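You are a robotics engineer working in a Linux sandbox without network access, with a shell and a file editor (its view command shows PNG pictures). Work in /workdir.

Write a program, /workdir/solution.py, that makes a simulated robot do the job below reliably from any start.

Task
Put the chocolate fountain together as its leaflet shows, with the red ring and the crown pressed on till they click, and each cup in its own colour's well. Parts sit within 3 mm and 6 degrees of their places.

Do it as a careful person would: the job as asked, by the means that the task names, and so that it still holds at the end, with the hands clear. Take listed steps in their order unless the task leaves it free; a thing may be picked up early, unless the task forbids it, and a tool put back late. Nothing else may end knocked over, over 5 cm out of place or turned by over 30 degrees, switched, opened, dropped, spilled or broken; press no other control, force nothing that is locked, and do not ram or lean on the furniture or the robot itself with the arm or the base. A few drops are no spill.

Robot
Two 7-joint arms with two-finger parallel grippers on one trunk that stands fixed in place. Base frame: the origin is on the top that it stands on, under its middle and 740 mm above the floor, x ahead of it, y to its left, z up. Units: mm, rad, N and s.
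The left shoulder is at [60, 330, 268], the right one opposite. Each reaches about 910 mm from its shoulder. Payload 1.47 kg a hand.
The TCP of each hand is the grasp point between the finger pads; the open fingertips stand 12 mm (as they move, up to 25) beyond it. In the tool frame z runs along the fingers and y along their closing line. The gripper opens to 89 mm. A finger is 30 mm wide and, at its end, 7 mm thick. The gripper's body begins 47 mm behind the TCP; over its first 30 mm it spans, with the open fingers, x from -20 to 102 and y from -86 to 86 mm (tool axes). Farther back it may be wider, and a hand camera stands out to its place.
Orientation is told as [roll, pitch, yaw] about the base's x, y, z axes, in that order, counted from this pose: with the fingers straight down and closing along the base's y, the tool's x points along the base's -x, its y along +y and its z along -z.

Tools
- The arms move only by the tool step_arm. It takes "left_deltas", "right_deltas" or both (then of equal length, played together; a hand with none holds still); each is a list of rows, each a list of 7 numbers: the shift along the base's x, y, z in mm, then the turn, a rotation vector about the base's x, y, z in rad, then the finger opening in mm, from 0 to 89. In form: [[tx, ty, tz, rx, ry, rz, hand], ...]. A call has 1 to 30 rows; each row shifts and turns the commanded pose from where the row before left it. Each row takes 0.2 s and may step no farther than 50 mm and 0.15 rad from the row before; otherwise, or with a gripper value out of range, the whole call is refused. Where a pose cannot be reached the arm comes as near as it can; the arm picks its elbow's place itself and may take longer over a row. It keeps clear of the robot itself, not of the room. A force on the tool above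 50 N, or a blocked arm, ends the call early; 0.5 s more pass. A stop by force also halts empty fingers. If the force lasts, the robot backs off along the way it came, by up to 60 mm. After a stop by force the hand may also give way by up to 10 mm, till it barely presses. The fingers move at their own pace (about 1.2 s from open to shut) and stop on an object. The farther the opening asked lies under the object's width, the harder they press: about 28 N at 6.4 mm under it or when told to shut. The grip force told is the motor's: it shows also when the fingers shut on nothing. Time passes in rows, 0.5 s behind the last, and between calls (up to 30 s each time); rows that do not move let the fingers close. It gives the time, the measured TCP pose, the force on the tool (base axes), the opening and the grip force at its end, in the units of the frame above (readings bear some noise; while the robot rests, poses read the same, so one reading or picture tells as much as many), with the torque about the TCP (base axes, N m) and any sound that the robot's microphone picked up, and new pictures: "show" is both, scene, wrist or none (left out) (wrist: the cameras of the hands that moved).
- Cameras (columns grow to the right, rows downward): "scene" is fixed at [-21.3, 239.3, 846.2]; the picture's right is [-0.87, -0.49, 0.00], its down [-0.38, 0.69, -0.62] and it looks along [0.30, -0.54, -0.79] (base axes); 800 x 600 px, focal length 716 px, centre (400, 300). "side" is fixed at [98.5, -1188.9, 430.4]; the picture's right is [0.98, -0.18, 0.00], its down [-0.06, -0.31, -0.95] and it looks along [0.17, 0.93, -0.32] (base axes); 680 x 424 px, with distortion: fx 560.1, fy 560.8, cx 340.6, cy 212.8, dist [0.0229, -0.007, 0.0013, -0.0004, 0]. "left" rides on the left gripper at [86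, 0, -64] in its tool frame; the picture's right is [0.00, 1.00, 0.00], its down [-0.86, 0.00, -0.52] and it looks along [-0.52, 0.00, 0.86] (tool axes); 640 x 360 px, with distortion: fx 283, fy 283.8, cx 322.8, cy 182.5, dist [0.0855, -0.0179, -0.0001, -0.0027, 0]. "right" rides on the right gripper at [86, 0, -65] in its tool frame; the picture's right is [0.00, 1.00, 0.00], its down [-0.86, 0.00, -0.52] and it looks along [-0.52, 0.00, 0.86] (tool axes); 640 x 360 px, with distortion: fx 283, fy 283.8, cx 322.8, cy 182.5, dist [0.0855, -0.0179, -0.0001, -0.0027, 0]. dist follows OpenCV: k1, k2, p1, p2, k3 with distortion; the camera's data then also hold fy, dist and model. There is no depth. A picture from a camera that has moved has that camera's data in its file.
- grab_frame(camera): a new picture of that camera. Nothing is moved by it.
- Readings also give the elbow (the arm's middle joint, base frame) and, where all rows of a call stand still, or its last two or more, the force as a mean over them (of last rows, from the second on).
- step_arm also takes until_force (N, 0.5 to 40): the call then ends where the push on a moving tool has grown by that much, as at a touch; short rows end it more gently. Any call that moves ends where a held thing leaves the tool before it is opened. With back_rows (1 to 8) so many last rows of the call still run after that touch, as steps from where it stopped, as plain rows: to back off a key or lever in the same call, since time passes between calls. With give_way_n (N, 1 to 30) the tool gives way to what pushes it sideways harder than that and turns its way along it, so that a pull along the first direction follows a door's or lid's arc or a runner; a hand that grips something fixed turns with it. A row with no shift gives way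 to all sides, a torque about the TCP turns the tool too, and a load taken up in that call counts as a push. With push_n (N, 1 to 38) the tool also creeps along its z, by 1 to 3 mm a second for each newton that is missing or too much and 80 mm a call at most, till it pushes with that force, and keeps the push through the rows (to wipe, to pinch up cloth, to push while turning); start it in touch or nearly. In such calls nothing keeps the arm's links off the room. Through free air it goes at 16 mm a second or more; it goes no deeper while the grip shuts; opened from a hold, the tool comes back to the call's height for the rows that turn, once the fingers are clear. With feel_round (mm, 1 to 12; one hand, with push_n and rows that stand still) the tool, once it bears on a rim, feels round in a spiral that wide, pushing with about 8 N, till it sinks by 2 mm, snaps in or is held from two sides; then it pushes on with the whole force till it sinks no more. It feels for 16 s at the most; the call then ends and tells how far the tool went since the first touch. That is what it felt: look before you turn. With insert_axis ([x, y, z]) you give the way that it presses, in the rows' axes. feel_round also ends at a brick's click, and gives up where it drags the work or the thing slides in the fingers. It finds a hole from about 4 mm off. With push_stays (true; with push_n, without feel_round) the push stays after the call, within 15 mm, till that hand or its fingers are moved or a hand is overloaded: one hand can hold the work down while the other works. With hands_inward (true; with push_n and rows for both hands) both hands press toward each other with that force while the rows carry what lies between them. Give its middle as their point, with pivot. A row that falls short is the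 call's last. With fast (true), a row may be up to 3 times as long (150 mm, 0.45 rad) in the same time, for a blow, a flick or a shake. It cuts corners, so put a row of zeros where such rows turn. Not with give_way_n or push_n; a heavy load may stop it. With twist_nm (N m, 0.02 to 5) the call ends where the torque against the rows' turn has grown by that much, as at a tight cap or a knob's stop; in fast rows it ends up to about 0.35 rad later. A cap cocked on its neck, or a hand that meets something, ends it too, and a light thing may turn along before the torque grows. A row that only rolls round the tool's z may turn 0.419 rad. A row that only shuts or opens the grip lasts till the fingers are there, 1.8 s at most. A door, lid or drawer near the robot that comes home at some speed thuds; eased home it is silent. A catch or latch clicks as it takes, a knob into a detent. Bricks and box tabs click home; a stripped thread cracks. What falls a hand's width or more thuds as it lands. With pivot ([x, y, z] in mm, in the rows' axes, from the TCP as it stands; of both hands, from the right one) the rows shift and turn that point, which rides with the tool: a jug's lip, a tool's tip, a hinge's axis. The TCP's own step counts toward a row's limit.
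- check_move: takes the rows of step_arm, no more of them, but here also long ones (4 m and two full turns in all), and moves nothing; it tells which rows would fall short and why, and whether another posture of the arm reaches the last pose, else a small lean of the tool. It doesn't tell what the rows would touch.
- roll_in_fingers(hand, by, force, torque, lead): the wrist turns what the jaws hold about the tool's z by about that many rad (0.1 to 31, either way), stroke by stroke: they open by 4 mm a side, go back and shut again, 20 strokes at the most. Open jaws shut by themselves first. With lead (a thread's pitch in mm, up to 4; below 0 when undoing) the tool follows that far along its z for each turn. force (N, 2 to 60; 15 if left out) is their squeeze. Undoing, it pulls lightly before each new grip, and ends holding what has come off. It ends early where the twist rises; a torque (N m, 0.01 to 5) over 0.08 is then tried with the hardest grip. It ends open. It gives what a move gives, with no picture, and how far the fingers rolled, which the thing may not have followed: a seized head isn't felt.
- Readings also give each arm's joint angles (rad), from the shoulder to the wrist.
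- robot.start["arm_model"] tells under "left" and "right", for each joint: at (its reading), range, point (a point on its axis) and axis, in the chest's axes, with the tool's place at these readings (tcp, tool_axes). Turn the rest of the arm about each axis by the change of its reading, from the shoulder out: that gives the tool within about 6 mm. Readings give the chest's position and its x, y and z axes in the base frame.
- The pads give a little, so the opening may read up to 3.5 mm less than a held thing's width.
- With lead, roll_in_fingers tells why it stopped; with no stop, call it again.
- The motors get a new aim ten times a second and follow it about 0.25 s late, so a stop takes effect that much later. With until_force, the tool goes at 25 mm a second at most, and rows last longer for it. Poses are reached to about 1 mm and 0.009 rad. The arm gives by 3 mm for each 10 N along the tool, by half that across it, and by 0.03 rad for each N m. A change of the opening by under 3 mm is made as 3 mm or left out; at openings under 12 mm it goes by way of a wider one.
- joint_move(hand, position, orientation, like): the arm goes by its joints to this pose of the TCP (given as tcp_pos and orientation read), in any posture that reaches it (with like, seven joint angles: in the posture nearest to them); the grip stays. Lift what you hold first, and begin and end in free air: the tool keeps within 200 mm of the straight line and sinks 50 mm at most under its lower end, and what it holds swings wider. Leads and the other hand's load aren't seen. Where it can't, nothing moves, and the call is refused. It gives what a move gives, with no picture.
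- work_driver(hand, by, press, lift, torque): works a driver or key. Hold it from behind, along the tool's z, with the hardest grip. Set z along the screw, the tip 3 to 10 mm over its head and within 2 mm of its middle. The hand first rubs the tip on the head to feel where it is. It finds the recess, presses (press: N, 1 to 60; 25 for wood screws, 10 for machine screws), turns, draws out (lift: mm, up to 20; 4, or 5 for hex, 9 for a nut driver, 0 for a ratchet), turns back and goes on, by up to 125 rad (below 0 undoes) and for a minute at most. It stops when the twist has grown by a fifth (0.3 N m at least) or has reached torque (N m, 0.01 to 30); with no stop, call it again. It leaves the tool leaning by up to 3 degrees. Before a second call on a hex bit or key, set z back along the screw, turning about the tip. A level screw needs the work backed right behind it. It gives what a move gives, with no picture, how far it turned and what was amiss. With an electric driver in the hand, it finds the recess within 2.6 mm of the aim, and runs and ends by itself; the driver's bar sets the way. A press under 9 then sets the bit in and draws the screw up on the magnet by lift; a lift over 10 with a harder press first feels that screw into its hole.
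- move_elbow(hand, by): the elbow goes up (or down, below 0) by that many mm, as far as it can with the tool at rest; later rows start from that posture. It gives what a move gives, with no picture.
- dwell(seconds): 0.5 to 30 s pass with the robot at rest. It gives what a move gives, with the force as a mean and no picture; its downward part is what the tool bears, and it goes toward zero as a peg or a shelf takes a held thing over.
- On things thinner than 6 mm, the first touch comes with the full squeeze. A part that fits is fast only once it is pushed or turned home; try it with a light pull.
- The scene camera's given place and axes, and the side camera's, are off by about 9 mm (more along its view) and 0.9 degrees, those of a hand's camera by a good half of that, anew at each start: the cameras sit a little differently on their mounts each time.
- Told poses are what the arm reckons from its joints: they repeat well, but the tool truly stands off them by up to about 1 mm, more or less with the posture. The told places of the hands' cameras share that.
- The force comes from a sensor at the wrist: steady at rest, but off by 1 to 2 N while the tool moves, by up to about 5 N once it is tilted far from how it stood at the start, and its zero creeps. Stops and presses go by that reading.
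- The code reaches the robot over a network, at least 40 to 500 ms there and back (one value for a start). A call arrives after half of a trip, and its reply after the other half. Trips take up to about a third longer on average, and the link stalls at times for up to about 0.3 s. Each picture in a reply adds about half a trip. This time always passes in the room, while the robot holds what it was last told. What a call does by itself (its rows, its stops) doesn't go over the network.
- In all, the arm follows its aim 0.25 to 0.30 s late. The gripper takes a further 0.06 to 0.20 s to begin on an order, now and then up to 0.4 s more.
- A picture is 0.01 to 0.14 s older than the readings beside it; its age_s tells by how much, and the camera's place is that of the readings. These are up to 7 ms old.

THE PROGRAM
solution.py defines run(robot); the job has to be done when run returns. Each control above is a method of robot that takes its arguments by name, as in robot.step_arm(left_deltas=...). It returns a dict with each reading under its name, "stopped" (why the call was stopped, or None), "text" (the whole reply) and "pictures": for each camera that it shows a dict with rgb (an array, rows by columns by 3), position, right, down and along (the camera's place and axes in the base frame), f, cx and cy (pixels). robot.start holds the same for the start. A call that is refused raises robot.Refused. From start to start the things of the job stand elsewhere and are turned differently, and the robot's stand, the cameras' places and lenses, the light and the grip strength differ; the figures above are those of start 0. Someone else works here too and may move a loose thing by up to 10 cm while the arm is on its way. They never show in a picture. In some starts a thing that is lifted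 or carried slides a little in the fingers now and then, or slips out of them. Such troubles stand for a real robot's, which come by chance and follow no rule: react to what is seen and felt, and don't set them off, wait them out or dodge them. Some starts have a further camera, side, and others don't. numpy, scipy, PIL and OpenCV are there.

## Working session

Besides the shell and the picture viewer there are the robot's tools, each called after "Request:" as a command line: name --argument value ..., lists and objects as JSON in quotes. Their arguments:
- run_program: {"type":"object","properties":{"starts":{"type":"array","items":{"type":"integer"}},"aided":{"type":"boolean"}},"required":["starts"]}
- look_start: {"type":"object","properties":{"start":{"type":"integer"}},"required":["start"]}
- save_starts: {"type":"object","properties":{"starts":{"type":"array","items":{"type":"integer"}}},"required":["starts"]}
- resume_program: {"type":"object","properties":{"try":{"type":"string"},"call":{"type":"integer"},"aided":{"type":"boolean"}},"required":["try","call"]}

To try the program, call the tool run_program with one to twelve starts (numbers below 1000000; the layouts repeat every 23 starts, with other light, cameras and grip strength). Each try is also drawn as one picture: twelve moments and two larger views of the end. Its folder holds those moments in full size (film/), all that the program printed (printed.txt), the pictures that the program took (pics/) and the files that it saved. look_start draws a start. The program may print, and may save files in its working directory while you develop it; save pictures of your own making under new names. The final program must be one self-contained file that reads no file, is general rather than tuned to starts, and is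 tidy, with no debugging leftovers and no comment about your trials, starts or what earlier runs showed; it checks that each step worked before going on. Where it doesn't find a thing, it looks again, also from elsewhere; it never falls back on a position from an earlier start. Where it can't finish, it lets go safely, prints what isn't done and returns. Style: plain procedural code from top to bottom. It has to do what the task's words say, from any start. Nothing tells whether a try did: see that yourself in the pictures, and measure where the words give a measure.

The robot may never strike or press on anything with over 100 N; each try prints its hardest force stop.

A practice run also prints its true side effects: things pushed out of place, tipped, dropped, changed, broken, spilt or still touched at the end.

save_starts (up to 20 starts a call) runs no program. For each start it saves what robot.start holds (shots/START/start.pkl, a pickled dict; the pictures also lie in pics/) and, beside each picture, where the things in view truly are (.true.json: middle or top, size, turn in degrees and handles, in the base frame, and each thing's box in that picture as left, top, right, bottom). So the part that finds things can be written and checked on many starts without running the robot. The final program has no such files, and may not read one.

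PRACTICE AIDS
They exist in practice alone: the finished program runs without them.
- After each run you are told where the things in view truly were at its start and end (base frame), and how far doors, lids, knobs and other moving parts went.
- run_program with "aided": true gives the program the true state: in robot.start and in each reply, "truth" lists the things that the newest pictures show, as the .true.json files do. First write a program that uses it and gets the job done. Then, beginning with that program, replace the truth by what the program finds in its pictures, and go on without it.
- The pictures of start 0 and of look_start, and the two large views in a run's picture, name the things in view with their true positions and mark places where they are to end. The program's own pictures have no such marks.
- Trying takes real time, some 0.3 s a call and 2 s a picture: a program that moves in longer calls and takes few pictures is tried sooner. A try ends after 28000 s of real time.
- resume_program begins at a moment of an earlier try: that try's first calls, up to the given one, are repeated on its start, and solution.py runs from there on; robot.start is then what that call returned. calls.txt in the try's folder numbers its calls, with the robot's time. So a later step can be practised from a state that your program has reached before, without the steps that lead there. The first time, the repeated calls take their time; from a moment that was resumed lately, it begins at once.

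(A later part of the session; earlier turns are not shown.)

Request:
run_program --starts '[58,59,63,64,65,67,68,69,1000,1001,1002]' --aided true

```text
start 58: the program ran to its end; ended at 890 s after 626 calls; force stops 0; side effects: none; picture: runs/022_start58/film.png
truly, at the start (base frame, mm): fountain base middle [240.0, -328.0, 44.0], turned -84.0 degrees; fountain bowl middle [174.0, -132.0, 14.0], turned 7.0 degrees; fountain auger middle [314.0, -622.0, 61.0], turned -76.0 degrees; fountain tower middle [411.0, -496.0, 68.0], turned 28.0 degrees; large fountain tier middle [164.0, -494.0, 14.0], turned -84.0 degrees; medium fountain tier middle [458.0, -125.0, 14.0], turned 161.0 degrees; small fountain tier middle [422.0, -264.0, 14.0], turned -79.0 degrees; topping cup middle [400.0, -580.0, 17.0], turned 92.0 degrees; topping cup middle [342.0, -179.0, 17.0], turned 131.0 degrees; topping cup middle [274.0, -486.0, 17.0], turned -133.0 degrees; sealing ring middle [326.0, -8.0, 5.0], turned -122.0 degrees; fountain crown middle [422.0, -407.0, 12.0], turned 169.0 degrees; fountain leaflet middle [584.0, -430.0, 133.0], turned -90.0 degrees; bee guard middle [412.0, 70.0, 7.0], turned -90.0 degrees; feeder flower middle [356.0, 62.0, 5.0], turned -39.0 degrees; lid middle [720.0, -20.0, 354.0], turned 170.0 degrees
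truly, at the end (base frame, mm): fountain base middle [279.0, -339.0, 44.0], turned -82.0 degrees; fountain bowl middle [306.0, -335.0, 64.0], turned -53.0 degrees; fountain auger middle [306.0, -335.0, 137.0], turned -22.0 degrees; fountain tower middle [306.0, -335.0, 122.0], turned 47.0 degrees; large fountain tier middle [306.0, -334.0, 108.0], turned -27.0 degrees; medium fountain tier middle [306.0, -334.0, 138.0], turned 110.0 degrees; small fountain tier middle [307.0, -335.0, 166.0], turned -115.0 degrees; topping cup middle [227.0, -285.0, 27.0], turned 133.0 degrees; topping cup middle [213.0, -347.0, 27.0], turned 62.0 degrees; topping cup middle [243.0, -405.0, 27.0], turned -114.0 degrees; sealing ring middle [305.0, -335.0, 71.0], turned -101.0 degrees; fountain crown middle [306.0, -335.0, 194.0], turned 179.0 degrees; fountain leaflet middle [584.0, -430.0, 133.0], turned -90.0 degrees; ant moat middle [350.0, 405.0, 11.0], turned -90.0 degrees; feeder basin middle [245.0, 300.0, 12.0], turned -90.0 degrees; feeder leaflet middle [584.0, 410.0, 133.0], turned -90.0 degrees
truly, parts that move: spinner crank turns from 0 (shut) to 360 (open) degrees: 0 at the start, 0 to 0 on the way, 0 at the end

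start 59: the program ran to its end; ended at 982 s after 613 calls; force stops 0; side effects: none; picture: runs/022_start59/film.png
truly, at the start (base frame, mm): fountain base middle [226.0, -325.0, 44.0], turned -91.0 degrees; fountain bowl middle [209.0, -128.0, 14.0], turned -174.0 degrees; fountain auger middle [365.0, -616.0, 61.0], turned -114.0 degrees; fountain tower middle [335.0, -524.0, 68.0], turned 26.0 degrees; large fountain tier middle [142.0, -536.0, 14.0], turned 162.0 degrees; medium fountain tier middle [356.0, -133.0, 14.0], turned 15.0 degrees; small fountain tier middle [407.0, -334.0, 14.0], turned -125.0 degrees; topping cup middle [270.0, -618.0, 17.0], turned -78.0 degrees; topping cup middle [365.0, -434.0, 17.0], turned 7.0 degrees; topping cup middle [255.0, -535.0, 17.0], turned 21.0 degrees; sealing ring middle [349.0, -20.0, 5.0], turned -119.0 degrees; fountain crown middle [526.0, -149.0, 12.0], turned -104.0 degrees; lid middle [720.0, -20.0, 354.0], turned 170.0 degrees; salad oil bottle middle [720.0, -20.0, 259.0], turned 170.0 degrees; bee guard middle [412.0, 70.0, 7.0], turned -90.0 degrees; feeder flower middle [356.0, 62.0, 5.0], turned -39.0 degrees
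truly, at the end (base frame, mm): fountain base middle [266.0, -315.0, 44.0], turned -69.0 degrees; fountain bowl middle [292.0, -305.0, 64.0], turned 136.0 degrees; fountain auger middle [291.0, -305.0, 137.0], turned -11.0 degrees; fountain tower middle [292.0, -305.0, 122.0], turned 66.0 degrees; large fountain tier middle [292.0, -304.0, 108.0], turned -149.0 degrees; medium fountain tier middle [292.0, -305.0, 138.0], turned -25.0 degrees; small fountain tier middle [292.0, -305.0, 166.0], turned -126.0 degrees; topping cup middle [202.0, -274.0, 27.0], turned 83.0 degrees; topping cup middle [203.0, -338.0, 27.0], turned 57.0 degrees; topping cup middle [246.0, -387.0, 27.0], turned 41.0 degrees; sealing ring middle [291.0, -305.0, 71.0], turned 171.0 degrees; fountain crown middle [292.0, -305.0, 194.0], turned -111.0 degrees; fountain leaflet middle [577.0, -418.0, 133.0], turned -91.0 degrees; ant moat middle [350.0, 405.0, 11.0], turned -90.0 degrees; feeder basin middle [245.0, 300.0, 12.0], turned -90.0 degrees; feeder leaflet middle [584.0, 410.0, 133.0], turned -90.0 degrees
truly, parts that move: spinner crank turns from 0 (shut) to 360 (open) degrees: 0 at the start, 0 to 0 on the way, 0 at the end

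start 63: the program ran to its end; ended at 806 s after 578 calls; force stops 0; side effects: none; picture: runs/022_start63/film.png
truly, at the start (base frame, mm): fountain base middle [260.0, -292.0, 44.0], turned -79.0 degrees; fountain bowl middle [133.0, -83.0, 14.0], turned -95.0 degrees; fountain auger middle [371.0, -564.0, 61.0], turned -107.0 degrees; fountain tower middle [441.0, -454.0, 68.0], turned 162.0 degrees; large fountain tier middle [267.0, -514.0, 14.0], turned 173.0 degrees; medium fountain tier middle [460.0, -51.0, 14.0], turned 18.0 degrees; small fountain tier middle [446.0, -176.0, 14.0], turned -152.0 degrees; topping cup middle [363.0, -471.0, 17.0], turned -90.0 degrees; topping cup middle [479.0, -525.0, 17.0], turned 177.0 degrees; topping cup middle [418.0, -325.0, 17.0], turned -33.0 degrees; sealing ring middle [271.0, -35.0, 5.0], turned -32.0 degrees; fountain crown middle [135.0, -472.0, 12.0], turned 102.0 degrees; spinner crank middle [764.0, -150.0, 288.0], turned to 0.0 degrees (shut 0.0, open 360.0); bee guard middle [462.0, 120.0, 7.0], turned -90.0 degrees; feeder flower middle [406.0, 112.0, 5.0], turned -39.0 degrees; salad oil bottle middle [770.0, 30.0, 259.0], turned 170.0 degrees
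truly, at the end (base frame, mm): fountain base middle [272.0, -285.0, 44.0], turned -78.0 degrees; fountain bowl middle [299.0, -279.0, 64.0], turned -136.0 degrees; fountain auger middle [298.0, -280.0, 137.0], turned -18.0 degrees; fountain tower middle [299.0, -279.0, 122.0], turned -169.0 degrees; large fountain tier middle [298.0, -279.0, 108.0], turned -138.0 degrees; medium fountain tier middle [298.0, -279.0, 138.0], turned 27.0 degrees; small fountain tier middle [298.0, -279.0, 166.0], turned -173.0 degrees; topping cup middle [216.0, -235.0, 27.0], turned -41.0 degrees; topping cup middle [207.0, -299.0, 27.0], turned -134.0 degrees; topping cup middle [241.0, -353.0, 27.0], turned -33.0 degrees; sealing ring middle [298.0, -280.0, 71.0], turned -32.0 degrees; fountain crown middle [299.0, -279.0, 194.0], turned 163.0 degrees; feeder basin middle [295.0, 350.0, 12.0], turned -90.0 degrees; ant moat middle [400.0, 455.0, 11.0], turned -90.0 degrees; feeder flower middle [405.0, 294.0, 5.0], turned -90.0 degrees; bee guard middle [462.0, 285.0, 7.0], turned -90.0 degrees
truly, parts that move: spinner crank turns from 0 (shut) to 360 (open) degrees: 0 at the start, 0 to 0 on the way, 0 at the end

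start 64: the program ran to its end; ended at 1093 s after 681 calls; force stops 0; side effects: none; picture: runs/022_start64/film.png
truly, at the start (base frame, mm): fountain base middle [240.0, -135.0, 44.0], turned 0.0 degrees; fountain bowl middle [178.0, 103.0, 14.0], turned -82.0 degrees; fountain auger middle [365.0, -418.0, 61.0], turned -101.0 degrees; fountain tower middle [428.0, -458.0, 68.0], turned -73.0 degrees; large fountain tier middle [195.0, -334.0, 14.0], turned -105.0 degrees; medium fountain tier middle [447.0, -23.0, 14.0], turned -83.0 degrees; small fountain tier middle [396.0, -125.0, 14.0], turned -86.0 degrees; topping cup middle [388.0, -322.0, 17.0], turned -50.0 degrees; topping cup middle [463.0, -310.0, 17.0], turned 23.0 degrees; topping cup middle [257.0, -460.0, 17.0], turned -30.0 degrees; sealing ring middle [296.0, 163.0, 5.0], turned -107.0 degrees; fountain crown middle [432.0, -213.0, 12.0], turned -114.0 degrees; spinner crank middle [764.0, -50.0, 288.0], turned to 0.0 degrees (shut 0.0, open 360.0); feeder flower middle [406.0, 212.0, 5.0], turned -39.0 degrees; bee guard middle [462.0, 220.0, 7.0], turned -90.0 degrees; fountain leaflet middle [634.0, -280.0, 133.0], turned -90.0 degrees
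truly, at the end (base frame, mm): fountain base middle [240.0, -135.0, 44.0], turned 0.0 degrees; fountain bowl middle [240.0, -107.0, 64.0], turned -164.0 degrees; fountain auger middle [240.0, -107.0, 137.0], turned 0.0 degrees; fountain tower middle [240.0, -107.0, 122.0], turned -3.0 degrees; large fountain tier middle [241.0, -107.0, 108.0], turned -66.0 degrees; medium fountain tier middle [240.0, -107.0, 138.0], turned -98.0 degrees; small fountain tier middle [240.0, -108.0, 166.0], turned -33.0 degrees; topping cup middle [180.0, -179.0, 27.0], turned -11.0 degrees; topping cup middle [240.0, -201.0, 27.0], turned 20.0 degrees; topping cup middle [301.0, -179.0, 27.0], turned 20.0 degrees; sealing ring middle [240.0, -108.0, 71.0], turned -114.0 degrees; fountain crown middle [240.0, -107.0, 194.0], turned -81.0 degrees; fountain leaflet middle [634.0, -280.0, 133.0], turned -90.0 degrees; feeder basin middle [295.0, 450.0, 12.0], turned -90.0 degrees; feeder flower middle [405.0, 394.0, 5.0], turned -90.0 degrees; perch ring middle [280.0, 280.0, 12.0], turned -90.0 degrees
truly, parts that move: spinner crank turns from 0 (shut) to 360 (open) degrees: 0 at the start, 0 to 0 on the way, 0 at the end

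start 65: the program ran to its end; ended at 666 s after 334 calls; force stops 0; side effects: none; picture: runs/022_start65/film.png
truly, at the start (base frame, mm): fountain base middle [248.0, -320.0, 44.0], turned -90.0 degrees; fountain bowl middle [47.0, -176.0, 14.0], turned 41.0 degrees; fountain auger middle [296.0, -534.0, 61.0], turned -106.0 degrees; fountain tower middle [399.0, -544.0, 68.0], turned 108.0 degrees; large fountain tier middle [142.0, -504.0, 14.0], turned 164.0 degrees; medium fountain tier middle [359.0, -167.0, 14.0], turned -1.0 degrees; small fountain tier middle [471.0, -129.0, 14.0], turned 116.0 degrees; topping cup middle [323.0, -611.0, 17.0], turned -163.0 degrees; topping cup middle [301.0, -466.0, 17.0], turned 141.0 degrees; topping cup middle [234.0, -608.0, 17.0], turned 167.0 degrees; sealing ring middle [249.0, -140.0, 5.0], turned 89.0 degrees; fountain crown middle [419.0, -409.0, 12.0], turned -120.0 degrees; bee guard middle [412.0, 70.0, 7.0], turned -90.0 degrees; feeder flower middle [356.0, 62.0, 5.0], turned -39.0 degrees; salad oil bottle middle [720.0, -20.0, 259.0], turned 170.0 degrees; bee guard middle [412.0, 125.0, 7.0], turned -90.0 degrees
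truly, at the end (base frame, mm): fountain base middle [281.0, -314.0, 44.0], turned -91.0 degrees; fountain bowl middle [307.0, -314.0, 64.0], turned -25.0 degrees; fountain auger middle [296.0, -534.0, 61.0], turned -106.0 degrees; fountain tower middle [399.0, -544.0, 68.0], turned 108.0 degrees; large fountain tier middle [142.0, -504.0, 14.0], turned 164.0 degrees; medium fountain tier middle [359.0, -167.0, 14.0], turned -1.0 degrees; small fountain tier middle [471.0, -129.0, 14.0], turned 116.0 degrees; topping cup middle [323.0, -611.0, 17.0], turned -163.0 degrees; topping cup middle [301.0, -466.0, 17.0], turned 141.0 degrees; topping cup middle [234.0, -608.0, 17.0], turned 167.0 degrees; sealing ring middle [249.0, -140.0, 5.0], turned 89.0 degrees; fountain crown middle [419.0, -409.0, 12.0], turned -120.0 degrees; perch ring middle [230.0, 130.0, 12.0], turned -90.0 degrees; feeder flower middle [355.0, 122.0, 5.0], turned -56.0 degrees; feeder flower middle [355.0, 183.0, 5.0], turned -73.0 degrees; feeder flower middle [356.0, 62.0, 5.0], turned -39.0 degrees
truly, parts that move: spinner crank turns from 0 (shut) to 360 (open) degrees: 0 at the start, 0 to 0 on the way, 0 at the end
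Not done: bowl, ring, auger, tower, large tier, medium tier, small tier, crown, pink cup, yellow cup, teal cup

start 67: the program ran to its end; ended at 897 s after 600 calls; force stops 0; side effects: none; picture: runs/022_start67/film.png
truly, at the start (base frame, mm): fountain base middle [239.0, -305.0, 44.0], turned -90.0 degrees; fountain bowl middle [228.0, -136.0, 14.0], turned -90.0 degrees; fountain auger middle [289.0, -595.0, 61.0], turned -83.0 degrees; fountain tower middle [202.0, -604.0, 68.0], turned -7.0 degrees; large fountain tier middle [62.0, -474.0, 14.0], turned 93.0 degrees; medium fountain tier middle [397.0, -124.0, 14.0], turned 122.0 degrees; small fountain tier middle [389.0, -251.0, 14.0], turned -73.0 degrees; topping cup middle [417.0, -398.0, 17.0], turned 71.0 degrees; topping cup middle [404.0, -545.0, 17.0], turned -4.0 degrees; topping cup middle [230.0, -459.0, 17.0], turned -38.0 degrees; sealing ring middle [120.0, -27.0, 5.0], turned -19.0 degrees; fountain crown middle [335.0, -531.0, 12.0], turned -94.0 degrees; bee guard middle [412.0, 70.0, 7.0], turned -90.0 degrees; feeder flower middle [356.0, 62.0, 5.0], turned -39.0 degrees; bee guard middle [412.0, 125.0, 7.0], turned -90.0 degrees; feeder flower middle [355.0, 122.0, 5.0], turned -56.0 degrees
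truly, at the end (base frame, mm): fountain base middle [271.0, -328.0, 44.0], turned -108.0 degrees; fountain bowl middle [297.0, -336.0, 64.0], turned -120.0 degrees; fountain auger middle [297.0, -336.0, 137.0], turned -48.0 degrees; fountain tower middle [297.0, -336.0, 122.0], turned 42.0 degrees; large fountain tier middle [297.0, -335.0, 108.0], turned 172.0 degrees; medium fountain tier middle [297.0, -336.0, 138.0], turned 100.0 degrees; small fountain tier middle [296.0, -336.0, 166.0], turned -63.0 degrees; topping cup middle [246.0, -256.0, 27.0], turned 109.0 degrees; topping cup middle [206.0, -307.0, 27.0], turned 15.0 degrees; topping cup middle [210.0, -371.0, 27.0], turned -20.0 degrees; fountain crown middle [297.0, -336.0, 194.0], turned -37.0 degrees; feeder flower middle [356.0, 62.0, 5.0], turned -39.0 degrees; fountain leaflet middle [584.0, -430.0, 133.0], turned -90.0 degrees; bee guard middle [412.0, 70.0, 7.0], turned -90.0 degrees; feeder leaflet middle [584.0, 410.0, 133.0], turned -90.0 degrees; perch ring middle [230.0, 130.0, 12.0], turned -90.0 degrees
truly, parts that move: spinner crank turns from 0 (shut) to 360 (open) degrees: 0 at the start, 0 to 0 on the way, 0 at the end

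start 68: the program ran to its end; ended at 1048 s after 634 calls; force stops 0; side effects: none; picture: runs/022_start68/film.png
truly, at the start (base frame, mm): fountain base middle [269.0, -374.0, 44.0], turned -91.0 degrees; fountain bowl middle [86.0, -130.0, 14.0], turned -95.0 degrees; fountain auger middle [301.0, -638.0, 61.0], turned -92.0 degrees; fountain tower middle [364.0, -533.0, 68.0], turned -116.0 degrees; large fountain tier middle [166.0, -534.0, 14.0], turned -91.0 degrees; medium fountain tier middle [360.0, -220.0, 14.0], turned -90.0 degrees; small fountain tier middle [521.0, -173.0, 14.0], turned -149.0 degrees; topping cup middle [259.0, -569.0, 17.0], turned -175.0 degrees; topping cup middle [240.0, -650.0, 17.0], turned -13.0 degrees; topping cup middle [270.0, -250.0, 17.0], turned -82.0 degrees; sealing ring middle [215.0, -42.0, 5.0], turned 100.0 degrees; fountain crown middle [410.0, -337.0, 12.0], turned 20.0 degrees; salad oil bottle middle [720.0, -70.0, 259.0], turned 170.0 degrees; bee guard middle [412.0, 20.0, 7.0], turned -90.0 degrees; feeder flower middle [356.0, 12.0, 5.0], turned -39.0 degrees; bee guard middle [412.0, 75.0, 7.0], turned -90.0 degrees
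truly, at the end (base frame, mm): fountain base middle [269.0, -374.0, 44.0], turned -91.0 degrees; fountain bowl middle [297.0, -374.0, 64.0], turned -176.0 degrees; fountain auger middle [296.0, -374.0, 137.0], turned -31.0 degrees; fountain tower middle [297.0, -374.0, 122.0], turned -97.0 degrees; large fountain tier middle [298.0, -374.0, 108.0], turned -42.0 degrees; medium fountain tier middle [298.0, -375.0, 138.0], turned -101.0 degrees; small fountain tier middle [297.0, -374.0, 166.0], turned -178.0 degrees; topping cup middle [226.0, -312.0, 27.0], turned -100.0 degrees; topping cup middle [203.0, -373.0, 27.0], turned 26.0 degrees; topping cup middle [224.0, -434.0, 27.0], turned 139.0 degrees; fountain crown middle [297.0, -374.0, 194.0], turned 24.0 degrees; fountain leaflet middle [584.0, -480.0, 133.0], turned -90.0 degrees; ant moat middle [350.0, 355.0, 11.0], turned -90.0 degrees; feeder leaflet middle [584.0, 360.0, 133.0], turned -90.0 degrees; feeder basin middle [245.0, 250.0, 12.0], turned -90.0 degrees; feeder flower middle [355.0, 194.0, 5.0], turned -90.0 degrees
truly, parts that move: spinner crank turns from 0 (shut) to 360 (open) degrees: 0 at the start, 0 to 0 on the way, 0 at the end; spinner basket turns from 0 (shut) to 360 (open) degrees: 0 at the start, 0 to 0 on the way, 0 at the end

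start 69: the program ran to its end; ended at 890 s after 598 calls; force stops 0; side effects: none; picture: runs/022_start69/film.png
truly, at the start (base frame, mm): fountain base middle [211.0, -206.0, 44.0], turned -90.0 degrees; fountain bowl middle [190.0, -21.0, 14.0], turned 172.0 degrees; fountain auger middle [283.0, -482.0, 61.0], turned -94.0 degrees; fountain tower middle [410.0, -407.0, 68.0], turned -138.0 degrees; large fountain tier middle [181.0, -434.0, 14.0], turned 150.0 degrees; medium fountain tier middle [360.0, -70.0, 14.0], turned -90.0 degrees; small fountain tier middle [354.0, -169.0, 14.0], turned -92.0 degrees; topping cup middle [300.0, -407.0, 17.0], turned -74.0 degrees; topping cup middle [393.0, -521.0, 17.0], turned 121.0 degrees; topping cup middle [311.0, -346.0, 17.0], turned -93.0 degrees; sealing ring middle [410.0, 27.0, 5.0], turned 5.0 degrees; fountain crown middle [364.0, -271.0, 12.0], turned -80.0 degrees; spinner crank middle [714.0, -100.0, 288.0], turned to 0.0 degrees (shut 0.0, open 360.0); lid middle [720.0, 80.0, 354.0], turned 170.0 degrees; salad oil bottle middle [720.0, 80.0, 259.0], turned 170.0 degrees; bee guard middle [412.0, 170.0, 7.0], turned -90.0 degrees
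truly, at the end (base frame, mm): fountain base middle [209.0, -180.0, 44.0], turned -69.0 degrees; fountain bowl middle [234.0, -170.0, 64.0], turned 161.0 degrees; fountain auger middle [234.0, -170.0, 137.0], turned -12.0 degrees; fountain tower middle [234.0, -170.0, 122.0], turned -75.0 degrees; large fountain tier middle [234.0, -169.0, 108.0], turned -151.0 degrees; medium fountain tier middle [233.0, -169.0, 138.0], turned -99.0 degrees; small fountain tier middle [234.0, -170.0, 166.0], turned -74.0 degrees; topping cup middle [145.0, -139.0, 27.0], turned 36.0 degrees; topping cup middle [146.0, -203.0, 27.0], turned -38.0 degrees; topping cup middle [187.0, -252.0, 27.0], turned -42.0 degrees; sealing ring middle [234.0, -170.0, 72.0], turned 46.0 degrees; fountain crown middle [234.0, -170.0, 194.0], turned -32.0 degrees; feeder basin middle [245.0, 400.0, 12.0], turned -90.0 degrees; ant moat middle [350.0, 505.0, 11.0], turned -90.0 degrees; feeder flower middle [355.0, 344.0, 5.0], turned -90.0 degrees; bee guard middle [412.0, 335.0, 7.0], turned -90.0 degrees
truly, parts that move: spinner crank turns from 0 (shut) to 360 (open) degrees: 0 at the start, 0 to 0 on the way, 0 at the end

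start 1000: the program ran to its end; ended at 423 s after 213 calls; force stops 0; side effects: none; picture: runs/022_start1000/film.png
truly, at the start (base frame, mm): fountain base middle [245.0, -400.0, 44.0], turned -85.0 degrees; fountain bowl middle [98.0, -183.0, 14.0], turned 75.0 degrees; fountain auger middle [339.0, -669.0, 61.0], turned -67.0 degrees; fountain tower middle [114.0, -641.0, 68.0], turned -180.0 degrees; large fountain tier middle [7.0, -520.0, 14.0], turned -89.0 degrees; medium fountain tier middle [266.0, -223.0, 14.0], turned -99.0 degrees; small fountain tier middle [452.0, -161.0, 14.0], turned 62.0 degrees; topping cup middle [387.0, -411.0, 17.0], turned 66.0 degrees; topping cup middle [364.0, -597.0, 17.0], turned -10.0 degrees; topping cup middle [387.0, -506.0, 17.0], turned 91.0 degrees; sealing ring middle [276.0, -98.0, 5.0], turned 135.0 degrees; fountain crown middle [257.0, -575.0, 12.0], turned -28.0 degrees; lid middle [670.0, -70.0, 354.0], turned 170.0 degrees; salad oil bottle middle [670.0, -70.0, 259.0], turned 170.0 degrees; spinner crank middle [664.0, -250.0, 288.0], turned to 0.0 degrees (shut 0.0, open 360.0); lettuce leaf middle [720.0, 35.0, 172.0], turned 5.0 degrees
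truly, at the end (base frame, mm): fountain base middle [245.0, -400.0, 44.0], turned -85.0 degrees; fountain bowl middle [98.0, -183.0, 14.0], turned 75.0 degrees; fountain auger middle [330.0, -520.0, 12.0], turned -105.0 degrees; fountain tower middle [150.0, -599.0, 68.0], turned -36.0 degrees; large fountain tier middle [7.0, -519.0, 14.0], turned -90.0 degrees; medium fountain tier middle [266.0, -223.0, 14.0], turned -99.0 degrees; small fountain tier middle [452.0, -161.0, 14.0], turned 62.0 degrees; topping cup middle [387.0, -411.0, 17.0], turned 66.0 degrees; topping cup middle [348.0, -598.0, 17.0], turned -21.0 degrees; topping cup middle [392.0, -505.0, 17.0], turned 93.0 degrees; sealing ring middle [276.0, -98.0, 5.0], turned 135.0 degrees; fountain crown middle [257.0, -575.0, 12.0], turned -28.0 degrees; ant moat middle [300.0, 355.0, 11.0], turned -90.0 degrees; feeder leaflet middle [534.0, 360.0, 133.0], turned -90.0 degrees; fountain leaflet middle [534.0, -480.0, 133.0], turned -90.0 degrees; feeder basin middle [195.0, 250.0, 12.0], turned -90.0 degrees
truly, parts that move: spinner crank turns from 0 (shut) to 360 (open) degrees: 0 at the start, 0 to 0 on the way, 0 at the end
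Not done: bowl, ring, auger, tower, large tier, medium tier, small tier, crown, pink cup, yellow cup, teal cup

start 1001: the program ran to its end; ended at 357 s after 198 calls; force stops 0; side effects: none; picture: runs/022_start1001/film.png
truly, at the start (base frame, mm): fountain base middle [240.0, -328.0, 44.0], turned -84.0 degrees; fountain bowl middle [174.0, -132.0, 14.0], turned 7.0 degrees; fountain auger middle [314.0, -622.0, 61.0], turned -76.0 degrees; fountain tower middle [411.0, -496.0, 68.0], turned 28.0 degrees; large fountain tier middle [164.0, -494.0, 14.0], turned -84.0 degrees; medium fountain tier middle [458.0, -125.0, 14.0], turned 161.0 degrees; small fountain tier middle [422.0, -264.0, 14.0], turned -79.0 degrees; topping cup middle [400.0, -580.0, 17.0], turned 92.0 degrees; topping cup middle [342.0, -179.0, 17.0], turned 131.0 degrees; topping cup middle [274.0, -486.0, 17.0], turned -133.0 degrees; sealing ring middle [326.0, -8.0, 5.0], turned -122.0 degrees; fountain crown middle [422.0, -407.0, 12.0], turned 169.0 degrees; bee guard middle [412.0, 70.0, 7.0], turned -90.0 degrees; feeder flower middle [356.0, 62.0, 5.0], turned -39.0 degrees; lid middle [720.0, -20.0, 354.0], turned 170.0 degrees; salad oil bottle middle [720.0, -20.0, 259.0], turned 170.0 degrees
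truly, at the end (base frame, mm): fountain base middle [240.0, -328.0, 44.0], turned -84.0 degrees; fountain bowl middle [174.0, -132.0, 14.0], turned 7.0 degrees; fountain auger middle [263.0, -600.0, 13.0], turned -105.0 degrees; fountain tower middle [295.0, -538.0, 24.0], turned 126.0 degrees; large fountain tier middle [164.0, -494.0, 14.0], turned -84.0 degrees; medium fountain tier middle [458.0, -125.0, 14.0], turned 161.0 degrees; small fountain tier middle [422.0, -264.0, 14.0], turned -79.0 degrees; topping cup middle [400.0, -580.0, 17.0], turned 92.0 degrees; topping cup middle [342.0, -179.0, 17.0], turned 131.0 degrees; topping cup middle [320.0, -429.0, 17.0], turned -102.0 degrees; sealing ring middle [326.0, -8.0, 5.0], turned -122.0 degrees; fountain crown middle [422.0, -407.0, 12.0], turned 169.0 degrees; fountain leaflet middle [584.0, -430.0, 133.0], turned -90.0 degrees; ant moat middle [350.0, 405.0, 11.0], turned -90.0 degrees; feeder basin middle [245.0, 300.0, 12.0], turned -90.0 degrees; feeder leaflet middle [584.0, 410.0, 133.0], turned -90.0 degrees
truly, parts that move: spinner crank turns from 0 (shut) to 360 (open) degrees: 0 at the start, 0 to 0 on the way, 0 at the end
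Not done: bowl, ring, auger, tower, large tier, medium tier, small tier, crown, pink cup, yellow cup, teal cup

start 1002: the program ran to its end; ended at 462 s after 236 calls; force stops 0; side effects: fountain cup pink on the floor; picture: runs/022_start1002/film.png
truly, at the start (base frame, mm): fountain base middle [226.0, -325.0, 44.0], turned -91.0 degrees; fountain bowl middle [209.0, -128.0, 14.0], turned -174.0 degrees; fountain auger middle [365.0, -616.0, 61.0], turned -114.0 degrees; fountain tower middle [335.0, -524.0, 68.0], turned 26.0 degrees; large fountain tier middle [142.0, -536.0, 14.0], turned 162.0 degrees; medium fountain tier middle [356.0, -133.0, 14.0], turned 15.0 degrees; small fountain tier middle [407.0, -334.0, 14.0], turned -125.0 degrees; topping cup middle [270.0, -618.0, 17.0], turned -78.0 degrees; topping cup middle [365.0, -434.0, 17.0], turned 7.0 degrees; topping cup middle [255.0, -535.0, 17.0], turned 21.0 degrees; sealing ring middle [349.0, -20.0, 5.0], turned -119.0 degrees; fountain crown middle [526.0, -149.0, 12.0], turned -104.0 degrees; salad oil bottle middle [720.0, -20.0, 259.0], turned 170.0 degrees; lid middle [720.0, -20.0, 354.0], turned 170.0 degrees; bee guard middle [412.0, 70.0, 7.0], turned -90.0 degrees; feeder flower middle [356.0, 62.0, 5.0], turned -39.0 degrees
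truly, at the end (base frame, mm): fountain base middle [226.0, -325.0, 44.0], turned -91.0 degrees; fountain bowl middle [209.0, -128.0, 14.0], turned -174.0 degrees; fountain auger middle [451.0, -595.0, 13.0], turned 25.0 degrees; fountain tower middle [359.0, -599.0, 68.0], turned 25.0 degrees; large fountain tier middle [142.0, -536.0, 14.0], turned 162.0 degrees; medium fountain tier middle [356.0, -133.0, 14.0], turned 15.0 degrees; small fountain tier middle [407.0, -334.0, 14.0], turned -125.0 degrees; topping cup middle [427.0, -1360.0, -721.0], turned 169.0 degrees; topping cup middle [365.0, -434.0, 17.0], turned 7.0 degrees; topping cup middle [255.0, -535.0, 17.0], turned 21.0 degrees; sealing ring middle [349.0, -20.0, 5.0], turned -119.0 degrees; fountain crown middle [526.0, -149.0, 12.0], turned -104.0 degrees; fountain leaflet middle [577.0, -418.0, 133.0], turned -91.0 degrees; feeder basin middle [245.0, 300.0, 12.0], turned -90.0 degrees; feeder leaflet middle [584.0, 410.0, 133.0], turned -90.0 degrees; feeder flower middle [355.0, 244.0, 5.0], turned -90.0 degrees
truly, parts that move: spinner crank turns from 0 (shut) to 360 (open) degrees: 0 at the start, 0 to 0 on the way, 0 at the end
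Not done: bowl, ring, auger, tower, large tier, medium tier, small tier, crown, pink cup, yellow cup, teal cup
```

```bash
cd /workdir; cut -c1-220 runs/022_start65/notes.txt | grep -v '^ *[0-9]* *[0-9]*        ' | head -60
```

```text
 11   53 survey 12 0.94 [275.6 -318.3 0.0] 3.14 (485.00 -430.04 220) ([5.1 5.1 -7.0 2.7 2.0 -3.5] 0.29)
 14  102 study 3 [275.3 -318.8 0.0] 3.14 ([5.1 4.6 -7.1 2.2 2.0 -3.5] 0.33)
 14  102 stand [160.3 121.8 151.4] [191.8 154.3 180.4] 32 6 0.00
 14  102 base lean 0 10.00
 15  115    seen 0.92 [-0.1 0.2 0.0]
 16  122    seen 0.92 [0.2 -0.4 0.0]
 17  128    held 0.82 [0.1 1.6 -0.0] 0.00 33.60
 17  133    slid [-2.1 0.9 -4.8] None
 20  155 study 3 [307.6 -313.3 0.0] 3.12 ([5.0 4.8 -7.2 2.5 2.2 -3.5] 0.32)
 20  155 bowl lean 0.20 9.60
 21  167    seen 0.87 [-0.3 -0.7 0.0]
 22  174    seen 0.85 [0.3 -0.1 0.0]
 23  180    held 0.82 [0.5 1.1 0.0] 0.00 41.20
 23  192    carried True True 26.79 [(0.08, 1, 50), (0.14, 1, 50), (0.05, 1, 65), (0.11, 0, 110), (0.2, 0, 127)] None
 24  196    held 0.76 [-0.6 -1.6 -0.2] -0.00 41.20
 24  196    fountain 0.65 [9.1 -5.2 0.0] 0.04
 25  200    held 0.71 [0.2 0.2 0.0] 0.00 41.20
 25  200    fountain 0.46 [1.3 5.6 0.0] -0.04
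 25  206    lowered True [-0.2 -0.1 25.8] 
 25  210    pressed [0.1 0.4 -0.7]  4 [[0, 0, 2], [-1, 0, 4], [-2, 0, 9], [-3, 0, 12]]
 25  213    lowered True [-0.4 0.5 25.3] 
 25  216    pressed [0.0 -0.1 -0.1]  4 [[0, 0, 4], [-1, 0, 7], [-2, 0, 9], [-1, -2, 12]]
 25  220    lowered True [-1.2 0.1 25.2] 
 25  237    felt [319.3 -310.5 74.5]
 25  238    lowered True [1.7 2.2 24.6] 
 25  242    pressed [0.4 -0.1 -0.2]  4 [[-1, 0, 4], [-1, 0, 7], [-2, 0, 10], [-3, 0, 12]]
 25  245    lowered True [1.9 2.3 24.5] 
 25  255    carried True True 26.55 [(0.01, 1, 109), (0.02, 0, 110), (0.02, 1, 110), (0.02, 1, 111), (0.03, 1, 126)] None
 26  258    held 0.82 [0.5 0.5 0.8] -0.04 40.40
 26  258    fountain 0.48 [-8.0 2.1 0.0] 0.03
 27  263    held 0.79 [-0.1 -0.1 0.3] 0.00 40.40
 27  263    fountain 0.42 [1.9 2.9 0.0] 0.04
 27  267    lowered True [0.2 0.1 26.3] 
 27  271    pressed [0.0 0.1 -0.1]  4 [[-1, 1, 5], [-1, 1, 7], [-2, 1, 10], [-1, 0, 12]]
 27  274    lowered True [-0.3 0.2 26.1] 
 27  278    pressed [0.1 0.1 0.0]  4 [[-1, 1, 4], [-2, 1, 7], [-2, 2, 10], [-1, 0, 12]]
 27  281    lowered True [-1.2 1.3 26.3] 
 27  293    felt [307.6 -313.4 50.1]
 27  295    lowered True [-4.1 -5.3 -0.0] 
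 27  296    pressed [0.4 0.1 0.0]  2 [[-2, 0, 6], [-2, 1, 8]]
 28  302    seated 0.39 [-0.8 -0.5 7.9]
 40  354 survey 12 0.75 [307.7 -313.0 0.0] 3.12 (485.00 -430.04 220) ([4.9 4.9 -7.2 2.6 2.2 -3.7] 0.28)
 40  354 bowl lean 0 10.00
 41  388    seen 0.30 [1.9 -1.1 0.0]
 53  446 survey 12 0.76 [307.6 -313.2 0.0] 3.12 (485.00 -430.04 220) ([4.9 5.0 -7.2 2.6 2.2 -3.7] 0.26)
 53  446 bowl lean 0 10.00
 54  481    seen 0.36 [-2.9 -0.8 0.0]
 66  536 survey 12 0.77 [307.7 -313.1 0.0] 3.12 (485.00 -430.04 220) ([4.9 5.0 -7.2 2.7 2.1 -3.7] 0.27)
 66  536 bowl lean 0 10.00
 67  569    seen 0.32 [1.5 -2.1 0.0]
 79  623 survey 12 0.76 [307.7 -313.1 0.0] 3.12 (485.00 -430.04 220) ([4.9 5.0 -7.2 2.7 2.2 -3.7] 0.27)
 79  623 bowl lean 0 10.00
 80  663    seen 0.37 [-2.7 -0.6 0.0]
 80  664 end rss 242 cpu 146.80
```

```bash
cd /workdir; for s in 1000 1001 1002; do echo == $s; cut -c1-200 runs/022_start$s/notes.txt | awk '/survey/{n++} n>=1' | grep -v ' seen \| held \|study' | cut -c1-250; done
```

```text
== 1000
 11   53 survey 12 0.93 [272.4 -399.4 0.0] 3.23 (434.88 -484.84 220) ([-0.7 -1.2 -3.8 1.6 0.1 -1.0] 0.25)
 11   53        ye 364,-600 0.98/0.38 ri 277,-100 0.98/0.38 pi 388,-414 0.95/0.39 sm 454,-162 0.95/0.58 te 388,-509 0.95/0.22 la 8,-521 0.92/0.57 me 267,-225 0.88/0.63 to 114,-643 0.85/0.38 cr 257,-57
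 14  103 tower lean 0 10.00
 17  134    carried True True 38.88 [(0.01, 1, 49), (0.01, 0, 50), (0.02, 1, 50), (0.02, 1, 50), (0.01, 1, 99)] None
 17  145 toppled tower [203.6 -609.4 21.2] [-1.0 0.2 0.0]
 17  145 auger lean 0 10.00
 20  180    carried True True 30.64 [(0.05, 1, 50), (0.1, 0, 50), (0.14, 0, 50), (0.05, 0, 50), (0.09, 1, 117)] None
 20  194 toppled auger [261.2 -510.0 12.1] [1.0 -0.0 0.0]
 20  194 yellow cup lean 0.85 8.13
 23  239    carried True True 15.46 [(0.07, 0, 50), (0.14, 1, 49), (0.08, 0, 50), (0.15, 1, 50), (0.17, 0, 100)] None
 23  242 cannot topple yellow cup
 23  252    carried True True 15.46 [(0.01, 1, 50), (0.02, 1, 50), (0.03, 1, 50), (0.03, 0, 50), (0.04, 1, 100)] None
 25  264    put down [350.1 -599.5 0.8]
 37  323 survey 12 0.93 [272.3 -399.2 0.0] 3.23 (434.88 -484.84 220) ([-0.3 -1.2 -3.8 1.7 -0.4 -0.9] 0.26)
 37  323        ye 349,-600 0.98/0.38 ri 278,-100 0.97/0.37 pi 388,-413 0.96/0.39 sm 454,-163 0.95/0.60 te 393,-507 0.95/0.39 la 7,-521 0.93/0.55 me 267,-225 0.89/0.63 cr 257,-577 0.84/0.83 bo 99,-184
 37  323 lying tower [140.6 -624.4 32.2] [-97.4 21.3 -7.9]
 37  323 tower lying lean -0.80 10.00
 40  411    carried True True 55.22 [(0.31, 1, 49), (0.41, 0, 50), (0.39, 1, 50), (0.2, 1, 51), (0.17, 0, 100)] None
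 42  419    put down [150.6 -600.8 0.0]
 42  423 end rss 234 cpu 80.18
== 1001
 11   50 survey 12 0.91 [268.3 -324.8 0.0] 3.25 (487.33 -431.38 220) ([4.3 1.5 -9.1 -1.6 1.2 -0.8] 0.29)
 11   50        ri 329,-8 0.98/0.38 ye 344,-179 0.96/0.38 te 275,-487 0.96/0.38 pi 402,-581 0.94/0.39 sm 424,-263 0.94/0.75 me 460,-125 0.92/0.59 la 165,-495 0.87/0.61 cr 424,-407 0.87/0.84 bo 176,-13
 14   98 tower lean 0 10.00
 17  130    carried True True 75.51 [(0.04, 1, 50), (0.07, 0, 50), (0.11, 0, 50), (0.15, 0, 50), (0.06, 1, 101)] None
 17  142 toppled tower [411.7 -455.0 21.2] [-0.8 -0.6 0.0]
 17  142 auger lean 0 10.00
 20  172    carried True True 46.46 [(0.02, 0, 50), (0.02, 1, 50), (0.03, 1, 50), (0.02, 1, 50), (0.02, 1, 117)] None
 20  185 toppled auger [194.1 -583.3 12.1] [0.9 -0.3 0.0]
 20  185 teal cup lean 0.70 10.00
 23  221    carried True True 31.64 [(0.09, 1, 49), (0.16, 1, 50), (0.07, 0, 50), (0.04, 1, 50), (0.05, 1, 101)] None
 23  222 cannot topple teal cup
 23  233    carried True True 13.31 [(0.03, 1, 50), (0.09, 0, 50), (0.21, 1, 50), (0.17, 1, 50), (0.24, 1, 100)] None
 25  245    put down [319.9 -430.2 0.2]
 37  299 survey 12 0.91 [268.0 -325.3 0.0] 3.26 (487.33 -431.38 220) ([4.7 0.2 -8.9 -3.0 0.9 -0.9] 0.38)
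 37  299        ri 328,-7 0.97/0.39 ye 344,-179 0.97/0.38 te 322,-430 0.95/0.39 me 461,-125 0.95/0.61 pi 402,-581 0.95/0.39 sm 424,-264 0.94/0.74 cr 424,-408 0.90/0.82 la 166,-496 0.86/0.65 bo 175,-13
 37  299 lying tower [353.8 -499.8 30.0] [-82.8 -56.0 -4.4]
 37  299 tower lying lean -0.80 10.00
 39  353    blocked [353.7 -500.0 33.4]
 39  355 end rss 233 cpu 81.21
== 1002
 11   45 survey 12 0.93 [253.8 -325.3 0.0] 3.12 (479.01 -416.98 220) ([-3.9 3.6 0.8 -0.0 1.7 1.5] 0.15)
 11   45        ri 350,-19 0.98/0.37 ye 366,-434 0.98/0.39 pi 272,-618 0.98/0.39 sm 408,-333 0.94/0.62 te 256,-535 0.94/0.39 me 357,-132 0.93/0.68 la 143,-536 0.91/0.67 cr 527,-148 0.91/0.82 bo 211,-1
 14   93 tower lean 0 10.00
 17  123    carried True True 49.15 [(0.0, 0, 50), (0.02, 1, 50), (0.04, 0, 50), (0.05, 1, 50), (0.1, 1, 100)] None
 17  135 toppled tower [377.2 -482.9 21.2] [-0.5 -0.9 0.0]
 17  135 auger lean 0 10.00
 20  162    carried True True 21.43 [(0.03, 1, 50), (0.05, 1, 50), (0.08, 1, 50), (0.1, 1, 50), (0.1, 0, 117)] None
 20  172 toppled auger [373.3 -554.1 12.1] [0.3 -0.9 0.0]
 20  172 pink cup lean 0.70 10.00
 33  228 survey 12 0.93 [253.9 -325.4 0.0] 3.12 (479.01 -416.98 220) ([-4.3 3.5 0.7 -0.1 2.2 1.5] 0.17)
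 33  228        ye 367,-434 0.98/0.39 ri 350,-19 0.98/0.38 te 256,-535 0.97/0.39 sm 409,-333 0.95/0.68 me 357,-132 0.92/0.68 la 143,-536 0.91/0.65 cr 527,-149 0.91/0.82 bo 211,-127 0.87/0.52 to 347,-5
 45  304 survey 12 0.92 [253.8 -325.4 0.0] 3.12 (479.01 -416.98 220) ([-4.3 3.5 0.7 0.0 2.2 1.5] 0.19)
 45  304        ri 350,-19 0.98/0.38 ye 367,-434 0.98/0.39 te 256,-535 0.96/0.39 sm 408,-333 0.95/0.69 me 357,-132 0.93/0.68 la 143,-536 0.91/0.66 cr 527,-149 0.91/0.81 bo 211,-127 0.88/0.50 to 347,-5
 57  378 survey 12 0.93 [253.8 -325.3 0.0] 3.12 (479.01 -416.98 220) ([-4.3 3.6 0.7 0.0 2.2 1.5] 0.19)
 57  378        ri 351,-20 0.98/0.38 ye 367,-434 0.98/0.39 te 256,-535 0.97/0.39 sm 409,-333 0.96/0.70 me 357,-132 0.93/0.69 la 143,-536 0.91/0.66 cr 527,-149 0.90/0.82 bo 211,-127 0.87/0.51 to 347,-5
 57  378 lying tower [346.6 -528.3 29.8] [-51.4 -85.6 -5.6]
 57  378 tower lying lean -0.80 10.00
 60  448    carried True True 53.71 [(0.03, 1, 49), (0.01, 1, 50), (0.07, 1, 50), (0.14, 1, 50), (0.09, 1, 101)] None
 62  459    put down [359.2 -599.6 0.3]
 62  462 end rss 226 cpu 171.40
```

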